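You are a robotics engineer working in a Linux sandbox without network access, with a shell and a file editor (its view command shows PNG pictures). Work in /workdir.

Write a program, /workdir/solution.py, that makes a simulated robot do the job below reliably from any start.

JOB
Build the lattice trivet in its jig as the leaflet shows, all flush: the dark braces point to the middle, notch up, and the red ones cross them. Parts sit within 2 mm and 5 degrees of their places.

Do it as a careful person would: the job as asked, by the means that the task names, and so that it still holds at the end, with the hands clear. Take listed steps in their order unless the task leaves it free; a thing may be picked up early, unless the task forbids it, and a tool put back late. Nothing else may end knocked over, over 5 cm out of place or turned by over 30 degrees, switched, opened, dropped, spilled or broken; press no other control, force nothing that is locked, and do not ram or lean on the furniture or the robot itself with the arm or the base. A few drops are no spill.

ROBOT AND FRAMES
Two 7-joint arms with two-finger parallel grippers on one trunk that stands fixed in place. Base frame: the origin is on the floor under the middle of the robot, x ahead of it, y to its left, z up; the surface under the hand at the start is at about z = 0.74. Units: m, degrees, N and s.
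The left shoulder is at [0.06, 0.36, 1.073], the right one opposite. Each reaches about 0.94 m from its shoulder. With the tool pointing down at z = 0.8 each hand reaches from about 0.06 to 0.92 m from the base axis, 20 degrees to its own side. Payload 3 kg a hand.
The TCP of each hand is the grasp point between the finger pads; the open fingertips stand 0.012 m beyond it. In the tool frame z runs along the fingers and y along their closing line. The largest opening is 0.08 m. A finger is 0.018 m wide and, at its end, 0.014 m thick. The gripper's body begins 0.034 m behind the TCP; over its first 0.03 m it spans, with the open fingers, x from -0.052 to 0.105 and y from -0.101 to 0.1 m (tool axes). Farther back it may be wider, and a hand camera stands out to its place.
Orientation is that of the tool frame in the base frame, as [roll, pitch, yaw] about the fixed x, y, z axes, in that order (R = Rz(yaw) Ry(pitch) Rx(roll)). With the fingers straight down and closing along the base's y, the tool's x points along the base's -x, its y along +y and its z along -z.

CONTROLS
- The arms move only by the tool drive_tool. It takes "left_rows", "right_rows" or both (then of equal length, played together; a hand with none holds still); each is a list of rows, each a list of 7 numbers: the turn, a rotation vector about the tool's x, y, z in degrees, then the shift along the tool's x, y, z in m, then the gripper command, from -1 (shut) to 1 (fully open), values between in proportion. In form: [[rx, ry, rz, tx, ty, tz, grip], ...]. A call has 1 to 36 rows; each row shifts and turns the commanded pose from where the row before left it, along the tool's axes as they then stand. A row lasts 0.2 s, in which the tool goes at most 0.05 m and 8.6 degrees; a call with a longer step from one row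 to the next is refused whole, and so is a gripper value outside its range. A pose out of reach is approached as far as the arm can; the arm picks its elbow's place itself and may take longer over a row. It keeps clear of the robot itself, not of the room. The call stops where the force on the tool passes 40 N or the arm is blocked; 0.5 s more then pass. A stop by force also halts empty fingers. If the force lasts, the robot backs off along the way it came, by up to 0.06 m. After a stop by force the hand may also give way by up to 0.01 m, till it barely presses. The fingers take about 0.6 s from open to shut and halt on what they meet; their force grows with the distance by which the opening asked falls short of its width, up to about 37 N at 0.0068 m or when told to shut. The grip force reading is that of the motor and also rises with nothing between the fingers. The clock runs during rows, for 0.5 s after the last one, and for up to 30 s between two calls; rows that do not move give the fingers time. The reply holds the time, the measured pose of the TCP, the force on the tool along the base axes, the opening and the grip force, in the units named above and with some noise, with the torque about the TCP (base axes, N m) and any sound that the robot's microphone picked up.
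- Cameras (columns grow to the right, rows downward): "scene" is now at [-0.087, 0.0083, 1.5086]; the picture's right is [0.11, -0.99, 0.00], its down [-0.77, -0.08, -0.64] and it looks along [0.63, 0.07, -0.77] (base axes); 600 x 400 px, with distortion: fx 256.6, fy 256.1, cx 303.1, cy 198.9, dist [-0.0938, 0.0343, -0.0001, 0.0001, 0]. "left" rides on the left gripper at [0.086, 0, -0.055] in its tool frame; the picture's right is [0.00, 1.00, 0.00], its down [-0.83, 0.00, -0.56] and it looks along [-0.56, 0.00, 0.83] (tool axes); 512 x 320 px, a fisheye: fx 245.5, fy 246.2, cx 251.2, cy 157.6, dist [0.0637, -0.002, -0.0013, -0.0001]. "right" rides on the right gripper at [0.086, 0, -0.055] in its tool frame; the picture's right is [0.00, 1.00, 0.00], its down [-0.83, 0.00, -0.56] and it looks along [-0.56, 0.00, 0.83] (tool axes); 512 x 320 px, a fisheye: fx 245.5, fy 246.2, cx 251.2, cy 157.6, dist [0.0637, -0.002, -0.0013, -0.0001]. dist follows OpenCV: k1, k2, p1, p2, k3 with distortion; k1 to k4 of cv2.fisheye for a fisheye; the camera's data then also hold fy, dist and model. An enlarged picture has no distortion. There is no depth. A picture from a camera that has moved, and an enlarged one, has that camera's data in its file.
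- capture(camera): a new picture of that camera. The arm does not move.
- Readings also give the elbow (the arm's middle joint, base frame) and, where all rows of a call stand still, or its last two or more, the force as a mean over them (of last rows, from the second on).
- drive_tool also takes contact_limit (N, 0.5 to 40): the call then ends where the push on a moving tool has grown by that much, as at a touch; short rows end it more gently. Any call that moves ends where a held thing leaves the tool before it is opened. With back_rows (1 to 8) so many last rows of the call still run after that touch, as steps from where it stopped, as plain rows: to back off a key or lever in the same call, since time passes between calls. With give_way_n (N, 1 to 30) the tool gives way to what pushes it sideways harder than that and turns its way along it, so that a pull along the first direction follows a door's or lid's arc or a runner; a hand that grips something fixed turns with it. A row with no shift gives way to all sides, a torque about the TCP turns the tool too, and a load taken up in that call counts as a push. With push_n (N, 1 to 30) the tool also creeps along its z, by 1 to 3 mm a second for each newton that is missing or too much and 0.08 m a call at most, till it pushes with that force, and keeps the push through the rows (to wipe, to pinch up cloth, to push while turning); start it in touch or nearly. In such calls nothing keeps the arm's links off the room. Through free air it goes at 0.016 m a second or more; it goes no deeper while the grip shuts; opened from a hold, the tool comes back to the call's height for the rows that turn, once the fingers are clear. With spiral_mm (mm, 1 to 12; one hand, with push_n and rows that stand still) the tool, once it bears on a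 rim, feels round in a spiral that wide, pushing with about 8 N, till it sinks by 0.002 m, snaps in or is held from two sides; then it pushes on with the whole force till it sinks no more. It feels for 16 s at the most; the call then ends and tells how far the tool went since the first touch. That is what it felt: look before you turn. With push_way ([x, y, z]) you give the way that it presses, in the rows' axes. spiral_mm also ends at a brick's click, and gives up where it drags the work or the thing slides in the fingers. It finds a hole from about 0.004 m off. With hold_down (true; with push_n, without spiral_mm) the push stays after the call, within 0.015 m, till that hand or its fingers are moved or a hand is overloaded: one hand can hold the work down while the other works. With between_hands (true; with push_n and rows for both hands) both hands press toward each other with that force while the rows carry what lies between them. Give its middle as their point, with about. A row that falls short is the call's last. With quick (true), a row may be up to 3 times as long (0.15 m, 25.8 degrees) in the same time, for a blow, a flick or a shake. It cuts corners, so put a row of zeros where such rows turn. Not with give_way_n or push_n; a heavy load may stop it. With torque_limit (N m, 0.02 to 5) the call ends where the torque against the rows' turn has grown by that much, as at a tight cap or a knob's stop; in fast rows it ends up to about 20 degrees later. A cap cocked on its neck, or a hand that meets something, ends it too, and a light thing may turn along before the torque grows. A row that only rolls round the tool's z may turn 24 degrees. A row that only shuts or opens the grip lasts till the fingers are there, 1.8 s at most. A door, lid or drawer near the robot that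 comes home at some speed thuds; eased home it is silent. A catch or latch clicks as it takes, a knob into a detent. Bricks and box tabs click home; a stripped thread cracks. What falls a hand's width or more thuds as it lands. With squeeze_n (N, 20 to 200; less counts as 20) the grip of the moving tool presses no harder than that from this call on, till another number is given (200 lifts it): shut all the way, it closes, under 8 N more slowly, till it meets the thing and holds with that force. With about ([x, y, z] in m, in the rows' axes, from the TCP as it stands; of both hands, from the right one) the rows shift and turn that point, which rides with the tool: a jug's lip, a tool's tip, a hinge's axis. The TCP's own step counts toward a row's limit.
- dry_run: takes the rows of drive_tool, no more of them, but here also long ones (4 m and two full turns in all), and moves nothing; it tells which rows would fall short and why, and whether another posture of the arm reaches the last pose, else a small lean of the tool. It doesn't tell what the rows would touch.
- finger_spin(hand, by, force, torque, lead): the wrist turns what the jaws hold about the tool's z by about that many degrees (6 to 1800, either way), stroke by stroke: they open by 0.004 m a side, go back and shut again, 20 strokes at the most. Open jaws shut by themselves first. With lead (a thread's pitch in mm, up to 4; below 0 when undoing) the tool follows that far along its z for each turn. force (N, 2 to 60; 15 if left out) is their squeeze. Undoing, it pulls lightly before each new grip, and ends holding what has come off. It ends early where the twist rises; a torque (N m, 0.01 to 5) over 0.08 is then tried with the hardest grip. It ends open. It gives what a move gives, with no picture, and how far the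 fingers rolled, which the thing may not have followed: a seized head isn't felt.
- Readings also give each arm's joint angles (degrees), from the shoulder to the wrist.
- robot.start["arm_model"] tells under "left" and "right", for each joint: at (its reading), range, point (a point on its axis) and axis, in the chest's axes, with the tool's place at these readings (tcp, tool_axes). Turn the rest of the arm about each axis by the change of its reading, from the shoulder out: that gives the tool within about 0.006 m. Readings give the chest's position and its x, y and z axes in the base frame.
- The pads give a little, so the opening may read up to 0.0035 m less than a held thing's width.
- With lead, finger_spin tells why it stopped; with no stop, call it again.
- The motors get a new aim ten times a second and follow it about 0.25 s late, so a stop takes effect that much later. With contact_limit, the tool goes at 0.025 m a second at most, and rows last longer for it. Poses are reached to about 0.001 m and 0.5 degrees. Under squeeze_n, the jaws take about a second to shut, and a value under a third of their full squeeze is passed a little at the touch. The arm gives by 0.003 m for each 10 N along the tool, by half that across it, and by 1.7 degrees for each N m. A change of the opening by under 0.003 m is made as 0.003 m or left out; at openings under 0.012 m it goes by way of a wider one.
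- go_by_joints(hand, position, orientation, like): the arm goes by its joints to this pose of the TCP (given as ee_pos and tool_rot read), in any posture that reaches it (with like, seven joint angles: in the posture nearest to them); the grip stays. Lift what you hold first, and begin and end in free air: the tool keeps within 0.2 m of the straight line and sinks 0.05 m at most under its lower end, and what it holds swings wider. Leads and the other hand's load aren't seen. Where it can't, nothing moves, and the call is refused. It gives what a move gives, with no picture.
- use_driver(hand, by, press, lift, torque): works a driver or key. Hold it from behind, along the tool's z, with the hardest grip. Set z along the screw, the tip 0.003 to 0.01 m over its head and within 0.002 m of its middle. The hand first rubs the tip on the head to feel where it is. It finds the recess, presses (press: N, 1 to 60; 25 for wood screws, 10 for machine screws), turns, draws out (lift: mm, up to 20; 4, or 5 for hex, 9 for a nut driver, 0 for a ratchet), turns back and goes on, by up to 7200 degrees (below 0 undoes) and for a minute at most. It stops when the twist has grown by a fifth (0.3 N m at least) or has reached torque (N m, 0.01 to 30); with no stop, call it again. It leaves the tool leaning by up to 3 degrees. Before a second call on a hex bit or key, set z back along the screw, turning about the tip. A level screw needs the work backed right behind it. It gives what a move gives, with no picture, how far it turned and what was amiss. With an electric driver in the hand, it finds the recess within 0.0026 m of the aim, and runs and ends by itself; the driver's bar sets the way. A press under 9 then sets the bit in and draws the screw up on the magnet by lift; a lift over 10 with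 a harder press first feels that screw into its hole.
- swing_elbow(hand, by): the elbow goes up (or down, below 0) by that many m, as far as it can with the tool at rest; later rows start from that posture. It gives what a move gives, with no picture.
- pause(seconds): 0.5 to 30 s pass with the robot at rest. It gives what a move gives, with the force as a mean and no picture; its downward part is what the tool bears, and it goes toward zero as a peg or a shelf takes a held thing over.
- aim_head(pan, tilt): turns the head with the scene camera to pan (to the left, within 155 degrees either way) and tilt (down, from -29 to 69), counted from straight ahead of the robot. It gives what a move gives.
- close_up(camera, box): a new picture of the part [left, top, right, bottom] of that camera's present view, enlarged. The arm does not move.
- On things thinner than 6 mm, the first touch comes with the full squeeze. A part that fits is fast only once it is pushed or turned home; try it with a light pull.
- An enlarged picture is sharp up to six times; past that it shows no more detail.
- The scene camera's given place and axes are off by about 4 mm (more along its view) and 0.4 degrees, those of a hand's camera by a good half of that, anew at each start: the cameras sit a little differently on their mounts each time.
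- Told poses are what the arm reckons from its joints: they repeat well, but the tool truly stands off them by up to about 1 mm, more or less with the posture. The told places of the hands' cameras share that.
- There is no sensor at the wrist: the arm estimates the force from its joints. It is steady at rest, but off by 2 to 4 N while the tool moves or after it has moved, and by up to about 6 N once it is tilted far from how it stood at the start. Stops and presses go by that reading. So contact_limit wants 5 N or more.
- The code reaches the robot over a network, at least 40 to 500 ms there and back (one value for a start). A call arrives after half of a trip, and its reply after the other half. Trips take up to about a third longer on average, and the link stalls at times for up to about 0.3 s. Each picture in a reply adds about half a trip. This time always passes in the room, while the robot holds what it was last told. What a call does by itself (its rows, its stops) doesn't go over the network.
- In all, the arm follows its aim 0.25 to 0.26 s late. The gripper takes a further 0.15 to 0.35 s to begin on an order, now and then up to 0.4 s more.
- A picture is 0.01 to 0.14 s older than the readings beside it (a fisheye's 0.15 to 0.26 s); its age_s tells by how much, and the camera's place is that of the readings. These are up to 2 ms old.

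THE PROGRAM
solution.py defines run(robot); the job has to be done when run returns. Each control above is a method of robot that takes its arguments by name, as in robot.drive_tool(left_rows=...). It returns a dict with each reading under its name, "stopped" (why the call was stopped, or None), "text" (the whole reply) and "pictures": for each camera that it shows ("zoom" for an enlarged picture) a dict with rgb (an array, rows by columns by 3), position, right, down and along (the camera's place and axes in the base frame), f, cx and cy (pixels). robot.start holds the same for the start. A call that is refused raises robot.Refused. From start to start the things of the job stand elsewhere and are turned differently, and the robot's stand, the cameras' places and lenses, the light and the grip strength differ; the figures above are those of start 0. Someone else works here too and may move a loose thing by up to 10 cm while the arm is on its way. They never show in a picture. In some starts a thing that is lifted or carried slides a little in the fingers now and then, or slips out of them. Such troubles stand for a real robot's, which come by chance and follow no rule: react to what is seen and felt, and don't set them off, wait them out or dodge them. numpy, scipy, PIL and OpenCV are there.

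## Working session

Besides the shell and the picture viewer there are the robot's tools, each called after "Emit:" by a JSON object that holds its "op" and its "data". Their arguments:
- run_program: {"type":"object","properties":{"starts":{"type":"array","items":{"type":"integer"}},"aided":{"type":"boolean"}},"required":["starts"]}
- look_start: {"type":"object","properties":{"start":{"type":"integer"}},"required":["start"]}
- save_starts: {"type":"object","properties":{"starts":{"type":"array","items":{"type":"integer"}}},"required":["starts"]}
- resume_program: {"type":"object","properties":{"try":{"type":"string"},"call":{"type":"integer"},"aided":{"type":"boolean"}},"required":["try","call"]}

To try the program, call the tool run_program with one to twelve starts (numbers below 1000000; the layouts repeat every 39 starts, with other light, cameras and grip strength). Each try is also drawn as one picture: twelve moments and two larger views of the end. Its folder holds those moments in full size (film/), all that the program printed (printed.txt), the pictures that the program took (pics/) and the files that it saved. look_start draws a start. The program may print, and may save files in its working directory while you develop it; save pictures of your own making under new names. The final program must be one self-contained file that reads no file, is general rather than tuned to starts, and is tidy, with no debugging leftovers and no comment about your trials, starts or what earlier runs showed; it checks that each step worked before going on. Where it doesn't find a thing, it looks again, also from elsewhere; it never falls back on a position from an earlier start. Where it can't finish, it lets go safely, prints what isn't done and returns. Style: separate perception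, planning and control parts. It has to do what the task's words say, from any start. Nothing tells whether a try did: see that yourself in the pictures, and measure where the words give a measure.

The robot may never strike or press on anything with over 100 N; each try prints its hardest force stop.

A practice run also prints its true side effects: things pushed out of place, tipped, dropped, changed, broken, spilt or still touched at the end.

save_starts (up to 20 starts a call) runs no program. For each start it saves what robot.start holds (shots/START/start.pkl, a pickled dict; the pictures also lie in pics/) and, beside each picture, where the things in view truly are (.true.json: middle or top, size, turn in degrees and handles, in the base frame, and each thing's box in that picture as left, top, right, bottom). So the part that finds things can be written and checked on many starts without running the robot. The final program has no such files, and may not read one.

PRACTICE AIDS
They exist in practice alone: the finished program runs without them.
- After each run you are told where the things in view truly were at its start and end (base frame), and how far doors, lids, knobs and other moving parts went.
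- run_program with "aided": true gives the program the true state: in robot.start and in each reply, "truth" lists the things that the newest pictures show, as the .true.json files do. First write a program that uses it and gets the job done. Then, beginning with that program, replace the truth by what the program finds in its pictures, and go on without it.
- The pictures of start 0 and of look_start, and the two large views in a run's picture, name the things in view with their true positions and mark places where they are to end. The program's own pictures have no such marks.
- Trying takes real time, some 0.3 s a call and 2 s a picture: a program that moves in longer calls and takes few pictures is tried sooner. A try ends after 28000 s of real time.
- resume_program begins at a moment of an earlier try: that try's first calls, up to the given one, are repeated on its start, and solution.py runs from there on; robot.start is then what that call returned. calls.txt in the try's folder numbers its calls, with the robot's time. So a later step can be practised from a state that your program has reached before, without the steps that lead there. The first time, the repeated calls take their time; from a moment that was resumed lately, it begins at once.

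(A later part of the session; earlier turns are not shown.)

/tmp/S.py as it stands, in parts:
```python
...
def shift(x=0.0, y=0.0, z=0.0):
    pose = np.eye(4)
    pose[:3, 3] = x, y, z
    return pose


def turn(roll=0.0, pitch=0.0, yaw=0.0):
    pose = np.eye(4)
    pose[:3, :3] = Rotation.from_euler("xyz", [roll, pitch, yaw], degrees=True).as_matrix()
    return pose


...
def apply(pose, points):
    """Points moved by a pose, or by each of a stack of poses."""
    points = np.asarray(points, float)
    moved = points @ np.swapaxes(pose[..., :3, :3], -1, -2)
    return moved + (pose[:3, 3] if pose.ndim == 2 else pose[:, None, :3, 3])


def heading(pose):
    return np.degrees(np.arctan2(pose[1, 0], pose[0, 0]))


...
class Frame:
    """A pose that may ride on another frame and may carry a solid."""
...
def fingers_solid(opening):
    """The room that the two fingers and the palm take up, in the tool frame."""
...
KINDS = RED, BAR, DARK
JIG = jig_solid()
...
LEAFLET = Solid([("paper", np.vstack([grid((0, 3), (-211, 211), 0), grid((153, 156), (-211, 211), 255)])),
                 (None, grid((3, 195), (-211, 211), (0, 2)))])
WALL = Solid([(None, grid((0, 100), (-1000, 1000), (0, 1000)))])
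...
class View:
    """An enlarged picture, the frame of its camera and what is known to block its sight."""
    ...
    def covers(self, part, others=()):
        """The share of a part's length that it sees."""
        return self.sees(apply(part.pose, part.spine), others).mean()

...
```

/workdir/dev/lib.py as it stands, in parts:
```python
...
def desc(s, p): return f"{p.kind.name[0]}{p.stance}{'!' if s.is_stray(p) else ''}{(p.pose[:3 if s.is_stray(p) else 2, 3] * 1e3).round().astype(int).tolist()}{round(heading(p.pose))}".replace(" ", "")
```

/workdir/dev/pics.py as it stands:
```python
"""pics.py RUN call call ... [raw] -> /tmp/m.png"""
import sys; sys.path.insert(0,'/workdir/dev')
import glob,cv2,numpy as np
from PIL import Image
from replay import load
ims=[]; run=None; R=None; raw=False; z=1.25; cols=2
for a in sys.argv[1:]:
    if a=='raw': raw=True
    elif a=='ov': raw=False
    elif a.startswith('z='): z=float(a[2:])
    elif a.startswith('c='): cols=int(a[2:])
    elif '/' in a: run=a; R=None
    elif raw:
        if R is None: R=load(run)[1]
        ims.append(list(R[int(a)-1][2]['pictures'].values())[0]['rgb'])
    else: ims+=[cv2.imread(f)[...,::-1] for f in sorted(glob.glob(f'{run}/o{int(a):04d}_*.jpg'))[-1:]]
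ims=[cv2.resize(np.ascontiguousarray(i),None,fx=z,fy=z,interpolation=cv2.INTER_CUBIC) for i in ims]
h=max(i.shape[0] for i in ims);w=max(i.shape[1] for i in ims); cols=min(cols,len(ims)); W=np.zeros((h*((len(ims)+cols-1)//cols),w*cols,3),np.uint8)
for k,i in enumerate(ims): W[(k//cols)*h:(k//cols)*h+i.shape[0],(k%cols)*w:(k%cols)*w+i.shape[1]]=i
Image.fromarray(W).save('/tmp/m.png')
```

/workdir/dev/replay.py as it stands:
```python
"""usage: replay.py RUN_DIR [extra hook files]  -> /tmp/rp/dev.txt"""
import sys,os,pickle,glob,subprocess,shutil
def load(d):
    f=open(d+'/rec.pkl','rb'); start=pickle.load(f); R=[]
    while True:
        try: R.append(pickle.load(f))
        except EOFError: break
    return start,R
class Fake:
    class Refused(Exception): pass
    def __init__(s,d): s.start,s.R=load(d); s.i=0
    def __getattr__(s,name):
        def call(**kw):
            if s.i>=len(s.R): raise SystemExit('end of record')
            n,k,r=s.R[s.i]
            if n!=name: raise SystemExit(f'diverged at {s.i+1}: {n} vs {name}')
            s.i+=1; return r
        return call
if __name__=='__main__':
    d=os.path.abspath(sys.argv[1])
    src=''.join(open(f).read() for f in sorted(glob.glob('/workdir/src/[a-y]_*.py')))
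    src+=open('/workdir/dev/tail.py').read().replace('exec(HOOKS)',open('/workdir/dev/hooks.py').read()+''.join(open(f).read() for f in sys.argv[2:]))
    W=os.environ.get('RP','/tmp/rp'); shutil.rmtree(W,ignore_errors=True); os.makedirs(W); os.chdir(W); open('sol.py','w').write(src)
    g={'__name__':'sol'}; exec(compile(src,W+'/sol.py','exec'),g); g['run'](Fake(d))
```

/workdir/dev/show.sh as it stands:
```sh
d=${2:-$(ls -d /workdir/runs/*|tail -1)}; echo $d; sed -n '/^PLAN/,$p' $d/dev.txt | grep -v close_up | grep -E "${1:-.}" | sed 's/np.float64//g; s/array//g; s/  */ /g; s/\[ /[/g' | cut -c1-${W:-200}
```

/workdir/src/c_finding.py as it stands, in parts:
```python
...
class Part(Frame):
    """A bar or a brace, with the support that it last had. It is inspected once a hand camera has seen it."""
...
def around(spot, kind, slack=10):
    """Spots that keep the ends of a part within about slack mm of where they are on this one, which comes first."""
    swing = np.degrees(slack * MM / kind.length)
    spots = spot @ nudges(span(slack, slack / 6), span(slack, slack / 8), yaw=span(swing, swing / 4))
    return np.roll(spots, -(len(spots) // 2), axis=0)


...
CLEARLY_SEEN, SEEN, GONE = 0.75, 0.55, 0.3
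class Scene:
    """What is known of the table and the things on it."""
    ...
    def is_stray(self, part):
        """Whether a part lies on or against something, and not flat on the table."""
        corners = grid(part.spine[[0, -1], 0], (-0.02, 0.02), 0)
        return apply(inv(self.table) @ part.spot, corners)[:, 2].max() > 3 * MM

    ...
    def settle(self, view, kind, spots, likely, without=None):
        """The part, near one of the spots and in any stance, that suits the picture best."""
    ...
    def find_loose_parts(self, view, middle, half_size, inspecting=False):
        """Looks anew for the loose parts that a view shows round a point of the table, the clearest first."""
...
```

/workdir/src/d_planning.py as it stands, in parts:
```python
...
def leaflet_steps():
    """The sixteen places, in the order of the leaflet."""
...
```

```bash
cd /workdir && W=230 bash dev/show.sh . runs/023_start78 | sed -n '/#746 /,$p' | head -24; python3 - <<'E'
import sys; sys.path.insert(0,'dev')
from replay import load
s,R=load('runs/023_start78')
for i in (730,731,732,736,745,746,747,748,749,750,752,756):
    n,k,r=R[i-1]; print(i,r.get('right_joint angles'),r.get('right_elbow'),[l for l in r['text'].split('\n') if 'joint' in l and 'angles' not in l or 'short' in l][:2])
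E
grep -h "^PLAN.*F " runs/02[01]*/dev.txt | awk '{print $6}' | sort -n | tail -12 | tr '\n' ' '
```

```text
 #746 t=1706.8 r n=36 [521.1 -43.5 831.7] [-169.6, 18.6, -157.2] F [0.4, 2.2, -0.8] w 0.0063 
 #747 t=1708.6 r n=18 [518.3 -49.2 823.5] [-174.3, 19.6, -177.7] F [0.2, 1.5, -1.1] w 0.0063 right hand out of reach, approached as far as the arm can: row 5 (row 5: joint 5, 6 at its
 #748 t=1710.3 r n=8 [516.4 -54.3 817.2] [-177.5, 20.6, 169.0] F [0.2, 1.2, -0.9] w 0.0063 right hand out of reach, approached as far as the arm can: row 5 (row 5: joint 5, 6 at its
 #749 t=1711.7 r n=5 [515.5 -57.1 814.1] [-179.9, 20.9, 161.6] F [-0.1, 0.8, -0.6] w 0.0063 right hand out of reach, approached as far as the arm can: row 3 (row 3: joint 5, 6 at its
 #750 t=1712.9 r n=3 [514.8 -58.3 812.6] [179.6, 20.7, 159.1] F [-1.4, 1.4, -0.6] w 0.0063 right hand out of reach, approached as far as the arm can: row 2 (row 2: joint 5, 6 at its
SETBACK the right hand fell short
 #751 t=1714.0 r n=2 [514.8 -58.1 813.8] [179.6, 20.7, 159.1] F [0.0, 1.0, -0.5] w 0.0063 
 #752 t=1719.2 r n=36 [513.1 -57.4 812.9] [-179.6, 20.7, -97.3] F [0.4, 3.3, -2.0] w 0.0063 right hand out of reach, approached as far as the arm can: row 22 (row 22: joint 6, 7 at i
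 #753 t=1722.1 r n=10 [503.2 -57.2 807.5] [-176.0, 21.3, -86.8] F [-0.9, 1.8, -2.1] w 0.0063 
 #754 t=1723.9 r n=24 [499.5 -57.5 805.8] [-174.6, 21.8, -83.6] F [-0.1, 0.6, -1.7] w 0.0063 right hand out of reach, approached as far as the arm can: row 5 (row 5: joint 6, 7 at its
 #755 t=1725.7 r n=24 [496. -57.7 803.9] [-173.4, 21.6, -80.3] F [1.9, 1.8, -1.7] w 0.0063 right hand out of reach, approached as far as the arm can: row 5 (row 5: joint 6, 7 at its
 #756 t=1727.2 r n=23 [492.4 -56.6 802.3] [-172.6, 21.6, -77.7] F [0.8, 0.6, -0.7] w 0.0063 right hand out of reach, approached as far as the arm can: row 4 (row 4: joint 6, 7 at its
SETBACK the right hand fell short
 #757 t=1729.2 r n=2 [492. -57.1 813. ] [-172.1, 21.5, -77.5] F [1.4, 2.1, -1.9] w 0.0063 
 #758 t=1731.7 r n=24 [488.1 -56.5 811.5] [-170.7, 21.6, -74.7] F [1.0, 1.7, -1.4] w 0.0063 right hand out of reach, approached as far as the arm can: row 5 (row 5: joint 6, 7 at its
 #759 t=1733.5 r n=23 [484.5 -56.3 809.1] [-169.5, 21.7, -71.6] F [-0.2, 0.9, -1.6] w 0.0063 right hand out of reach, approached as far as the arm can: row 5 (row 5: joint 6, 7 at its
 #760 t=1735.0 r n=22 [480.9 -56.2 807. ] [-168.5, 21.3, -69.3] F [0.5, 1.1, -1.9] w 0.0063 right hand out of reach, approached as far as the arm can: row 4 (row 4: joint 6, 7 at its
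 #761 t=1736.6 r n=22 [479.1 -55.8 805.4] [-168.0, 21.1, -67.6] F [1.3, 1.2, -0.9] w 0.0063 right hand out of reach, approached as far as the arm can: row 4 (row 4: joint 6, 7 at its
SETBACK the right hand fell short
 #762 t=1737.9 r n=2 [478.2 -55.9 813.3] [-167.5, 21.0, -67.4] F [0.2, 0.9, -2.7] w 0.0063 
 #763 t=1744.9 r n=31 [466.6 -56.5 812.2] [179.2, 20.1, 151.3] F [-1.0, 1.7, -0.4] w 0.0063 
 #764 t=1745.9 r n=1 [466.8 -57.6 812.4] [179.2, 20.1, 151.3] F [-0.7, 1.5, -0.8] w 0.0063 
 #765 t=1746.8 r n=1 [466.7 -57.7 812.4] [179.0, 20.6, 150.7] F [-0.8, 1.2, -1.6] w 0.0063 right hand out of reach, approached as far as the arm can: row 1 (row 1: joint 5, 6 at its
 #766 t=1747.8 r n=1 [466.6 -57.4 811.3] [179.0, 20.5, 150.7] F [-0.4, 1.4, -1.7] w 0.0063 right hand out of reach, approached as far as the arm can: row 1 (row 1: joint 5, 6 at its
730 [-32.7, 17.6, -28.0, 119.9, 11.7, 45.4, -8.5] [0.178, -0.482, 1.3519] ["left joints allow a turn about the tool's z of: [270.0, -140.0]"]
731 [-39.4, 10.7, 39.5, 134.6, 47.5, 14.8, -150.5] [0.187, -0.3971, 1.372] ["right joints allow a turn about the tool's z of: [270.0, -140.0]"]
732 [-30.6, 29.3, 52.5, 115.9, 30.3, 57.2, -188.2] [0.2639, -0.4051, 1.3238] ["right joints allow a turn about the tool's z of: [320.0, -70.0]"]
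736 [-21.6, 38.3, 50.8, 117.9, 29.3, 43.1, -187.8] [0.3041, -0.3881, 1.2889] ["right joints allow a turn about the tool's z of: [320.0, -70.0]"]
745 [-21.7, 38.1, 51.0, 118.2, 29.4, 42.6, -188.1] [0.3032, -0.388, 1.29] ["right joints allow a turn about the tool's z of: [320.0, -70.0]"]
746 [43.2, 39.7, 2.0, 98.8, 145.6, -32.7, -128.7] [0.251, -0.1761, 1.263] ["right joints allow a turn about the tool's z of: [260.0, -80.0]"]
747 [52.5, 42.4, -11.9, 95.8, 162.7, -32.8, -123.1] [0.24, -0.1542, 1.2521] ['right hand out of reach, approached as far as the arm can: row 5 (row 5: joint 5, 6 at its end (1 is at the shoulder); short by 0.001 m and 4.0 degrees)', "right joints allow a turn about the tool's z of: [240.0, -90.0]"]
748 [54.8, 43.5, -15.0, 95.8, 164.9, -32.8, -111.8] [0.2362, -0.1469, 1.2472] ['right hand out of reach, approached as far as the arm can: row 5 (row 5: joint 5, 6 at its end (1 is at the shoulder); short by 0.001 m and 6.0 degrees)', "right joints allow a turn about the tool's z of: [230.0, -100.0]"]
749 [55.2, 43.7, -15.5, 96.2, 164.9, -32.4, -104.6] [0.2349, -0.146, 1.2459] ['right hand out of reach, approached as far as the arm can: row 3 (row 3: joint 5, 6 at its end (1 is at the shoulder); short by 0.001 m and 3.0 degrees)', "right joints allow a turn about the tool's z of: [220.0, -110.0]"]
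750 [55.0, 43.9, -15.3, 96.2, 164.9, -32.7, -102.3] [0.2361, -0.1458, 1.2448] ['right hand out of reach, approached as far as the arm can: row 2 (row 2: joint 5, 6 at its end (1 is at the shoulder); short by 0.004 m and 6.0 degrees)', "right joints allow a turn about the tool's z of: [220.0, -110.0]"]
752 [-7.3, 51.1, 48.6, 100.4, 144.1, -32.5, -209.0] [0.346, -0.334, 1.2289] ['right hand out of reach, approached as far as the arm can: row 22 (row 22: joint 6, 7 at its end (1 is at the shoulder); short by 0.001 m and 8.0 degrees)', "right joints allow a turn about the tool's z of: [340.0, 0.0]"]
756 [-15.4, 56.0, 59.9, 109.2, 124.2, -32.3, -209.8] [0.354, -0.3668, 1.2159] ['right hand out of reach, approached as far as the arm can: row 4 (row 4: joint 6, 7 at its end (1 is at the shoulder); short by 0.002 m and 3.0 degrees)', "right joints allow a turn about the tool's z of: [360.0, 0.0]"]
4.03 4.03 4.19 4.3 5.56 5.56 6.04 7.56 7.59 8.1 9.33 21.23 
```

```bash
cd /workdir && cat > dev/wrist.py <<'E'
import sys,glob,re; sys.path.insert(0,'/workdir/dev')
from replay import load
for d in sorted(sum([glob.glob('/workdir/runs/'+a+'*') for a in sys.argv[1:]],[])):
    s,R=load(d); out=[]; last=-9
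    for i,(n,k,r) in enumerate(R,1):
        for side in ('left','right'):
            j=r.get(side+'_joint angles')
            if j and side+'_rows' in k and (abs(j[4])>70 or j[5]<8):
                if i-last>12: out.append(f"#{i}{side[0]} j3 {j[2]:.0f} j5 {j[4]:.0f} j6 {j[5]:.0f} {[round(x*100) for x in r[side+'_ee_pos']]}{[round(x) for x in r[side+'_tool_rot']]}".replace(', ',','))
                last=i
    if out: print(d[14:],' | '.join(out[:4]))
E
python3 dev/wrist.py 020 021 022 023; grep -h "^PLAN.*F " runs/02[01]*/dev.txt | sort -k6 -n | tail -6 | cut -c1-150
```

```text
020_start10 #471r j3 18 j5 -28 j6 4 [56,-3,82][180,20,-135]
020_start11 #393r j3 5 j5 -7 j6 7 [56,7,82][-180,21,-135]
020_start12 #43r j3 29 j5 -14 j6 6 [45,-30,79][-180,7,-109]
020_start13 #406r j3 77 j5 39 j6 -33 [48,-1,89][133,13,166]
020_start16 #341r j3 20 j5 19 j6 -1 [62,-28,81][180,22,-150] | #386r j3 15 j5 30 j6 1 [62,-28,81][-180,20,-150]
020_start18 #530l j3 76 j5 36 j6 -33 [48,1,89][-133,14,-166]
020_start19 #449r j3 74 j5 30 j6 -31 [48,-1,89][133,14,166] | #528r j3 53 j5 -14 j6 -28 [48,-1,89][133,14,166] | #560r j3 52 j5 113 j6 26 [45,-7,96][133,14,166]
021_start0 #434l j3 2 j5 -4 j6 7 [46,45,76][-180,0,162]
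021_start2 #564l j3 6 j5 -24 j6 6 [44,35,76][-180,0,27]
021_start3 #43r j3 11 j5 -32 j6 8 [45,-42,76][-180,0,-119]
021_start52 #44r j3 17 j5 -47 j6 8 [34,-12,76][180,0,-119]
021_start54 #459r j3 5 j5 13 j6 6 [75,-34,81][169,22,164]
022_start39 #544l j3 47 j5 19 j6 4 [44,11,81][180,20,90] | #659l j3 66 j5 112 j6 34 [45,8,96][-133,14,-166] | #722l j3 -3 j5 11 j6 8 [46,45,76][-180,0,162]
022_start41 #321l j3 -51 j5 -57 j6 -19 [49,21,81][-180,22,177] | #383l j3 10 j5 2 j6 -17 [50,19,81][-169,21,-179]
022_start45 #482l j3 18 j5 3 j6 -6 [56,24,81][180,20,150] | #563r j3 62 j5 4 j6 -28 [48,-1,89][133,14,166] | #616r j3 22 j5 -77 j6 -2 [84,-30,81][-180,-44,15]
022_start47 #40r j3 36 j5 -16 j6 1 [32,-13,81][-180,7,-111] | #575l j3 31 j5 -71 j6 22 [59,33,76][179,-11,30]
022_start48 #754r j3 25 j5 113 j6 22 [44,-7,96][134,14,166] | #829r j3 27 j5 -37 j6 -33 [48,-1,89][133,14,166]
022_start49 #463r j3 65 j5 11 j6 -30 [48,-1,89][133,14,166] | #657r j3 22 j5 -14 j6 -2 [63,-28,81][180,22,-150] | #720r j3 58 j5 111 j6 30 [45,-8,96][134,14,166]
022_start50 #583r j3 35 j5 -41 j6 3 [53,-14,81][-180,20,-119] | #861r j3 34 j5 112 j6 24 [45,-8,96][133,14,165]
022_start51 #281r j3 -1 j5 -1 j6 5 [58,-32,76][180,9,-180] | #346r j3 -10 j5 -31 j6 3 [63,-23,81][-180,20,175] | #797r j3 37 j5 -70 j6 32 [62,-26,76][179,-12,-30]
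022_start53 #502r j3 42 j5 111 j6 24 [45,-7,96][134,14,166] | #882l j3 25 j5 37 j6 8 [53,12,84][-160,-1,-153]
022_start55 #263l j3 41 j5 -15 j6 1 [42,5,80][180,20,90] | #578l j3 37 j5 -70 j6 59 [68,4,80][-180,-26,46] | #685r j3 -9 j5 -1 j6 -4 [62,-27,81][180,22,-180] | #712r j3 -0 j5 -66 j6 7 [80,-28,81][-180,-36,-9]
022_start57 #510r j3 20 j5 113 j6 21 [45,-8,96][134,14,165] | #799r j3 49 j5 113 j6 25 [45,-7,96][134,14,165]
023_start40 #428l j3 31 j5 8 j6 7 [52,9,76][180,20,89] | #500r j3 51 j5 114 j6 27 [44,-8,96][133,14,165] | #585l j3 33 j5 -77 j6 10 [63,24,94][-180,-34,0] | #677l j3 38 j5 -78 j6 12 [62,22,94][-180,-34,0]
023_start41 #149r j3 74 j5 31 j6 -33 [47,-1,89][133,14,166]
023_start42 #202r j3 30 j5 -77 j6 11 [60,-18,95][-180,-34,0] | #353r j3 46 j5 116 j6 26 [44,-7,95][133,14,165] | #722l j3 12 j5 -77 j6 7 [54,19,95][180,-34,0] | #822r j3 35 j5 -29 j6 -33 [47,-1,89][133,14,165]
023_start44 #317l j3 -5 j5 -25 j6 6 [67,20,81][180,20,-179] | #687l j3 27 j5 -56 j6 8 [52,-4,78][180,20,120] | #756l j3 67 j5 14 j6 -28 [48,1,89][-133,14,-166] | #792l j3 29 j5 -35 j6 -32 [48,1,89][-133,14,-166]
023_start46 #527r j3 27 j5 115 j6 22 [44,-8,95][133,14,165]
023_start78 #551l j3 -1 j5 2 j6 7 [46,45,76][180,0,162] | #720l j3 27 j5 -46 j6 -2 [57,35,81][180,20,150]
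023_start79 #390r j3 38 j5 115 j6 24 [44,-8,95][133,14,165] | #784r j3 18 j5 -70 j6 27 [70,-14,87][-153,-17,-76]
023_start80 #504l j3 44 j5 -4 j6 6 [46,11,80][-180,20,91]
023_start81 #43r j3 11 j5 -31 j6 8 [45,-42,76][-180,0,-120] | #283r j3 37 j5 116 j6 25 [44,-7,96][133,14,165] | #308l j3 24 j5 -3 j6 -19 [35,9,80][-180,20,120] | #398r j3 26 j5 116 j6 22 [44,-7,96][133,14,165]
023_start82 #572r j3 9 j5 4 j6 7 [61,-3,81][180,20,-135] | #750r j3 51 j5 112 j6 26 [45,-8,96][133,14,165] | #831r j3 -12 j5 -70 j6 28 [60,-2,83][-155,-31,-62]
023_start83 #433r j3 51 j5 -73 j6 39 [52,5,96][-180,-34,0] | #582r j3 50 j5 -76 j6 40 [56,4,95][-180,-34,0] | #605r j3 51 j5 -76 j6 41 [56,4,95][180,-34,0] | #630r j3 46 j5 -74 j6 38 [56,4,95][-180,-34,0]
PLAN lower bar 4 rF 6.04 b0[897,-247]-75 pick [-160, 0, -75] put [ 638.41 -319.6 ] [180, 0, -60] 18
PLAN dark brace 4 rF 7.56 d0[915,-274]-61 pick [-160, -11, -65] put [ 637.38 -319.53] [180, -12, 0] 17
PLAN dark brace 4 rF 7.59 d0[877,-287]15 pick [180, 22, -135] put [ 638.91 -319.37] [180, 22, -120] 36
PLAN red brace 4 lF 8.1 r180[684,279]9 pick [160, 11, 5] put [636.97 332.43] [180, 12, -150] 17
PLAN red brace 4 lF 9.33 r180[685,276]10 pick [-160, -11, -174] put [586.97 332.44] [180, -12, 150] 17
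PLAN dark brace 4 rF 21.23 d0[936,-282]-64 pick [-168, -35, -26] put [ 637.64 -319.34] [180, -36, 120] 40
```

```bash
cd /workdir && cat >> dev/lib.py <<'E'
KN={k.name:k for k in KINDS}
def undump(f):
    d=pickle.load(open(f,'rb'))
    s=Scene(Frame(d['jig'],solid=JIG)); s.lattice.local=d['lattice']; s.leaflet=Frame(d['leaflet'],solid=LEAFLET); s.wall=Frame(d['wall'],solid=WALL)
    s.middle,s.half_size=d['middle'],d['half']; P={p.name:p for p in leaflet_steps()}
    s.built={n:Part(P[n].kind,P[n].pose,s.lattice) for n in d['built']}
    for k,pose,ins,sup in d['loose']:
        p=Part(KN[k],pose); p.inspected,p.support=ins,sup; s.loose.append(p)
    s.awaited=d['awaited'] and Part(KN[d['awaited'][0]],d['awaited'][1])
    v=View(dict(rgb=d['rgb'],f=d['f'],cx=d['c'][0],cy=d['c'][1]),Frame(d['cam']),[Frame(p,solid=fingers_solid(o)) for p,o in d['blockers']])
    return d,s,v
def terr(p,truth):
    c=[t for t in truth if t['name'].endswith(p.kind.name)]
    if not c: return np.array([99,99,99.]),99,99,None
    t=min(c,key=lambda t:norm(np.array(t['centre'])-p.pose[:3,3]))
    return apply(inv(p.pose),t['centre'])*1e3,(t['yaw']-heading(p.pose)+90)%180-90,t['tilt']-np.degrees(np.arccos(np.clip(p.pose[2,2],-1,1))),t
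E
cat > dev/index.py <<'E'
"""Indexes the dumped surveys (with full truth), dropping repeats."""
import sys; sys.path.insert(0,'/workdir/dev')
from lib import *
from replay import load
out=[]
for run in sorted(sum([glob.glob('/workdir/runs/'+a+'*') for a in sys.argv[1:]],[])):
    _,R=load(run); seen=set()
    for f in sorted(glob.glob(run+'/s0*.pkl')+glob.glob(run+'/s1*.pkl')):
        d=pickle.load(open(f,'rb')); n=int(f.split('/')[-1][1:5]); head=not d['blockers']
        truth=d['truth']
        if head:
            t=R[n-7][2].get('truth'); truth=t['things'] if isinstance(t,dict) else t
        if not truth: continue
        key=(d['tag'],head,tuple(tuple((np.array(t['centre'])/.004).round()) for t in truth if abs(t['centre'][0]-d['jig'][0,3])<.2 and abs(t['centre'][1]-d['jig'][1,3])<.2),() if head else tuple((d['cam'][:3,3]/.03).round()))
        if key in seen: continue
        seen.add(key); out.append((f,head,d['tag'],truth))
pickle.dump(out,open('/workdir/dev/strays.pkl','wb')); print(len(out),sum(o[1] for o in out),sum(o[2]=='inspect' for o in out))
E
python3 dev/index.py 023
cat > dev/evalstray.py <<'E'
import sys; sys.path.insert(0,'/workdir/dev')
import os; os.environ['OPENBLAS_NUM_THREADS']='1'
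from lib import *
from multiprocessing import Pool
cv2.setNumThreads(1)
which=sys.argv[1]
for a in sys.argv[2:]: exec(a,S.__dict__)
def one(item):
    f,head,tag,truth=item; d,s,v=undump(f); t0=time.time(); name=f[14:].replace('_start','/').replace('_survey.pkl','').replace('.pkl','')
    if tag=='inspect':
        p=s.loose[d['index']]; found=[s.settle(v,p.kind,around(p.spot,p.kind),[p.stance],without=p)]
        if found[0].support<SEEN: found=[]
    else:
        old=list(s.loose); s.find_loose_parts(v,*d['args']); found=[p for p in s.loose if p not in old or v.covers(p)>.9]
    bad=[]; hit=[]; n=0
    for p in found:
        e,yaw,tilt,t=terr(p,truth); tol=12 if head else 3.5
        if norm(e)<20: hit.append(t)
        n+=s.is_stray(p)
        if norm(e)>20: bad.append(('phantom',desc(s,p),round(p.support,2)))
        elif norm(e)>tol or (not head and abs(tilt)>20): bad.append(('off',desc(s,p),round(p.support,2),e.round().tolist(),round(tilt)))
    if tag!='inspect':
        for t in truth:
            c=np.array(t['centre']); k=next((k for k in KINDS if t['name'].endswith(k.name)),None)
            if k and t not in hit and not any(b.kind is k and norm(b.pose[:3,3]-c)<.003 for b in s.built.values()):
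                p=Part(k,shift(*c)@turn(yaw=t['yaw']))
                if v.covers(p)>.9: bad.append(('missed',t['name'],t['centre'],t['yaw'],t['tilt']))
    elif not found: bad.append(('lost',))
    return name,bad,n,time.time()-t0
items=[i for i in pickle.load(open('/workdir/dev/strays.pkl','rb')) if (which=='head')==i[1]]
with Pool(2) as P: res=P.map(one,items,1)
from collections import Counter
print(len(res),'views',sum(r[2] for r in res),'strays',Counter(b[0] for r in res for b in r[1]),'mean time',np.mean([r[3] for r in res]).round(1))
open('/tmp/ev.txt','w').write('\n'.join(f'{r[0]} {b}'.replace('np.float64','') for r in res for b in r[1])+'\n')
E
time python3 dev/evalstray.py hand; cut -c1-150 /tmp/ev.txt | head -30
```

```text
258 101 33
157 views 102 strays Counter({'phantom': 19, 'missed': 14, 'off': 10, 'lost': 4}) mean time 6.6
023/40/s0470_inspect ('lost',)
023/40/s0679 ('phantom', 'b180[666,222]0', (0.96))
023/40/s0679 ('missed', 'lattice bar', [0.664, 0.195, 0.749], 0.0, 180)
023/40/s0721 ('phantom', 'b90[682,204]0', (0.92))
023/40/s0721 ('missed', 'lattice bar', [0.674, 0.182, 0.744], 0.0, 90)
023/42/s0116 ('missed', 'dark brace', [0.727, -0.255, 0.748], -78.0, 0)
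023/42/s0189 ('missed', 'dark brace', [0.687, -0.257, 0.748], -89.0, 0)
023/42/s0191 ('phantom', 'b180![627,-136,767]-1', (0.81))
023/42/s0456 ('phantom', 'b180![618,-149,747]-1', (1.0))
023/42/s0456 ('missed', 'lattice bar', [0.577, 0.152, 0.749], -4.0, 180)
023/42/s0655 ('phantom', 'b180[470,-24]-90', (0.96))
023/42/s0655 ('missed', 'lattice bar', [0.49, -0.031, 0.749], -90.0, 180)
023/42/s0684 ('phantom', 'b180![597,42,778]-23', (0.97))
023/42/s0684 ('missed', 'lattice bar', [0.49, -0.031, 0.749], -90.0, 180)
023/44/s0504 ('off', 'd90![808,-10,774]25', (0.77), [-2.0, -3.0, 1.0], -8)
023/78/s0597 ('phantom', 'r0![735,124,772]64', (0.74))
023/78/s0597 ('missed', 'red brace', [0.689, 0.107, 0.777], 43.0, 180)
023/78/s0616 ('phantom', 'r270![735,123,768]67', (0.97))
023/78/s0616 ('missed', 'red brace', [0.689, 0.107, 0.777], 43.0, 180)
023/79/s0065 ('phantom', 'b180![678,-88,778]1', (0.62))
023/79/s0065 ('off', 'b0[663,179]-2', (0.67), [1.0, 14.0, 0.0], 180)
023/79/s0072_inspect ('lost',)
023/79/s0373 ('off', 'b180[796,292]-1', (0.97), [5.0, -1.0, -1.0], 0)
023/79/s0649 ('phantom', 'd90![674,-62,765]7', (0.77))
023/79/s0783 ('phantom', 'd180![686,-71,774]-6', (0.71))
023/81/s0881 ('phantom', 'd270![697,80,766]-5', (0.86))
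023/82/s0443 ('phantom', 'd0![749,15,778]54', (0.97))
023/82/s0446_inspect ('phantom', 'd0![748,15,777]54', (0.9))
023/82/s0643 ('phantom', 'r90![747,43,769]25', (0.94))
023/82/s0643 ('missed', 'red brace', [0.736, 0.098, 0.773], 135.0, 179)
real	8m44.509s
user	16m48.871s
sys	0m7.976s
```

```bash
cd /workdir && python3 - <<'E'
import sys; sys.path.insert(0,'dev')
from replay import load
s,R=load('runs/023_start42')
for i in list(range(652,657))+list(range(672,685)):
    n,k,r=R[i-1]; t=r.get('truth'); print(i,n,k.get('camera'),list(r.get('pictures',{})),None if t is None else len(t))
E
tail -17 /tmp/ev.txt | cut -c1-150; python3 dev/pics.py ov runs/023_start42 191 456 684 runs/023_start79 65 649 runs/023_start81 881 z=0.9 c=3
```

```text
652 drive_tool None [] 0
653 drive_tool None [] 0
654 drive_tool None [] 0
655 close_up right ['zoom'] 0
656 drive_tool None [] 0
672 drive_tool None [] 0
673 drive_tool None [] 0
674 aim_head None [] 0
675 capture scene ['scene'] 0
676 close_up scene ['zoom'] 0
677 close_up scene ['zoom'] 0
678 close_up scene ['zoom'] 0
679 close_up scene ['zoom'] 0
680 close_up scene ['zoom'] 0
681 close_up scene ['zoom'] 0
682 drive_tool None [] 0
683 drive_tool None [] 0
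684 close_up left ['zoom'] 0
023/82/s0658 ('phantom', 'r90![746,43,767]25', (0.91))
023/82/s0658 ('missed', 'red brace', [0.736, 0.098, 0.773], 135.0, 179)
023/82/s0661_inspect ('phantom', 'r90![746,43,767]25', (0.95))
023/82/s0807 ('phantom', 'r180![614,-26,770]-47', (0.8))
023/82/s0807 ('missed', 'red brace', [0.638, 0.231, 0.743], -150.0, 90)
023/82/s0807 ('missed', 'red brace', [0.613, 0.097, 0.773], 45.0, 180)
023/82/s0830_inspect ('off', 'r180![620,-29,766]-45', (0.58), [-7.0, 1.0, -5.0], 29)
023/82/s0832_inspect ('off', 'r180![613,-26,765]-41', (0.77), [0.0, 2.0, -5.0], -7)
023/82/s0834_inspect ('lost',)
023/83/s0039_inspect ('lost',)
023/83/s0569 ('off', 'b180![727,38,778]0', (0.99), [-2.0, -0.0, 9.0], 0)
023/83/s0583 ('off', 'b180![728,38,778]0', (0.96), [-3.0, 0.0, 9.0], 0)
023/83/s1186 ('off', 'b180![728,42,778]0', (0.97), [-3.0, -1.0, 9.0], 0)
023/83/s1351 ('phantom', 'b180![705,42,778]0', (0.89))
023/83/s1411_inspect ('off', 'b180![704,42,770]0', (0.81), [-10.0, 8.0, 10.0], -179)
023/83/s1458 ('off', 'b180![725,39,778]0', (0.97), [-0.0, -2.0, 9.0], 0)
023/83/s1458 ('missed', 'lattice bar', [0.735, 0.25, 0.749], 0.0, 180)
```

View /tmp/m.png

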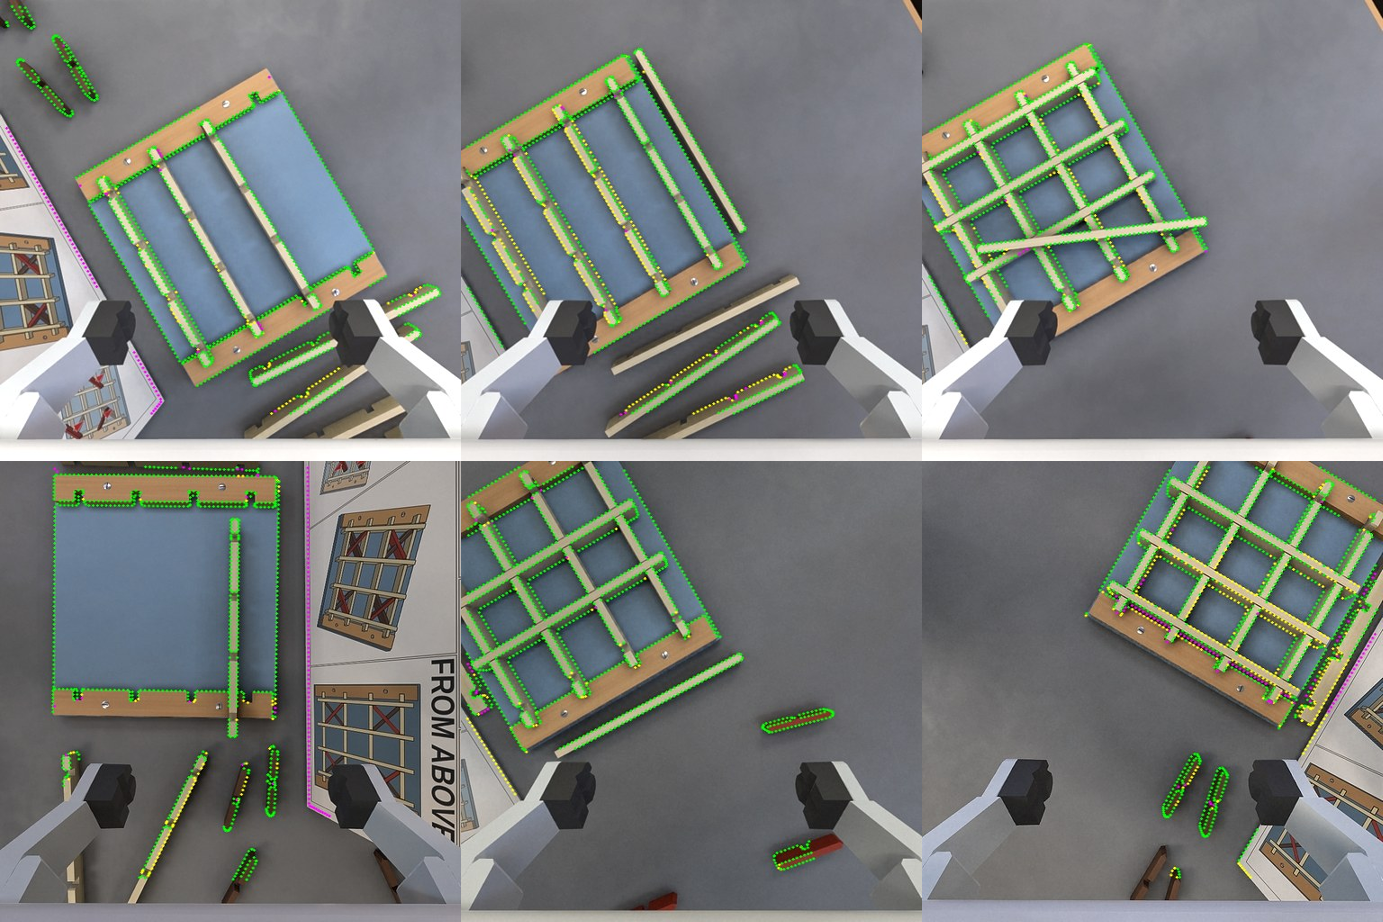

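```bash
cd /workdir && python3 - <<'E'
import sys; sys.path.insert(0,'dev')
from replay import load
from collections import Counter
for st in (42,41,82):
    s,R=load(f'runs/023_start{st}')
    print(st,len(s['truth']),Counter((n,k.get('camera'),len(r.get('truth') or [])) for n,k,r in R if r.get('pictures')))
    print([ (i,len(r['truth'])) for i,(n,k,r) in enumerate(R,1) if n=='capture'][:20])
E
for s in 0 1 10; do for f in shots/$s/pics/*.true.json shots/$s/*.true.json; do [ -f $f ] && python3 -c "import json;print('$f',len(json.load(open('$f'))['things']))"; done; done
```

```text
42 16 Counter({('close_up', 'scene', 16): 138, ('close_up', 'right', 16): 65, ('close_up', 'left', 16): 48, ('capture', 'scene', 16): 24, ('close_up', 'left', 0): 11, ('close_up', 'scene', 0): 6, ('close_up', 'right', 0): 2, ('capture', 'scene', 0): 1})
[(6, 16), (107, 16), (134, 16), (160, 16), (180, 16), (208, 16), (232, 16), (282, 16), (309, 16), (330, 16), (427, 16), (447, 16), (478, 16), (608, 16), (675, 0), (703, 16), (730, 16), (751, 16), (778, 16), (806, 16)]
41 0 Counter({('close_up', 'scene', 0): 270, ('close_up', 'right', 0): 55, ('capture', 'scene', 0): 46, ('close_up', 'left', 0): 14})
[(6, 0), (132, 0), (195, 0), (220, 0), (244, 0), (265, 0), (289, 0), (313, 0), (336, 0), (359, 0), (382, 0), (405, 0), (428, 0), (451, 0), (475, 0), (499, 0), (525, 0), (553, 0), (581, 0), (608, 0)]
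82 0 Counter({('close_up', 'scene', 0): 72, ('close_up', 'left', 0): 52, ('close_up', 'right', 16): 25, ('close_up', 'right', 0): 21, ('close_up', 'scene', 16): 18, ('capture', 'scene', 0): 13, ('close_up', 'left', 16): 10, ('capture', 'scene', 16): 3})
[(6, 0), (149, 0), (168, 0), (195, 0), (217, 0), (433, 0), (463, 0), (633, 0), (649, 0), (678, 0), (798, 0), (818, 16), (840, 16), (868, 16), (904, 0), (911, 0)]
shots/1/pics/000_left.true.json 16
shots/1/pics/000_right.true.json 16
shots/1/pics/000_scene.true.json 16
```

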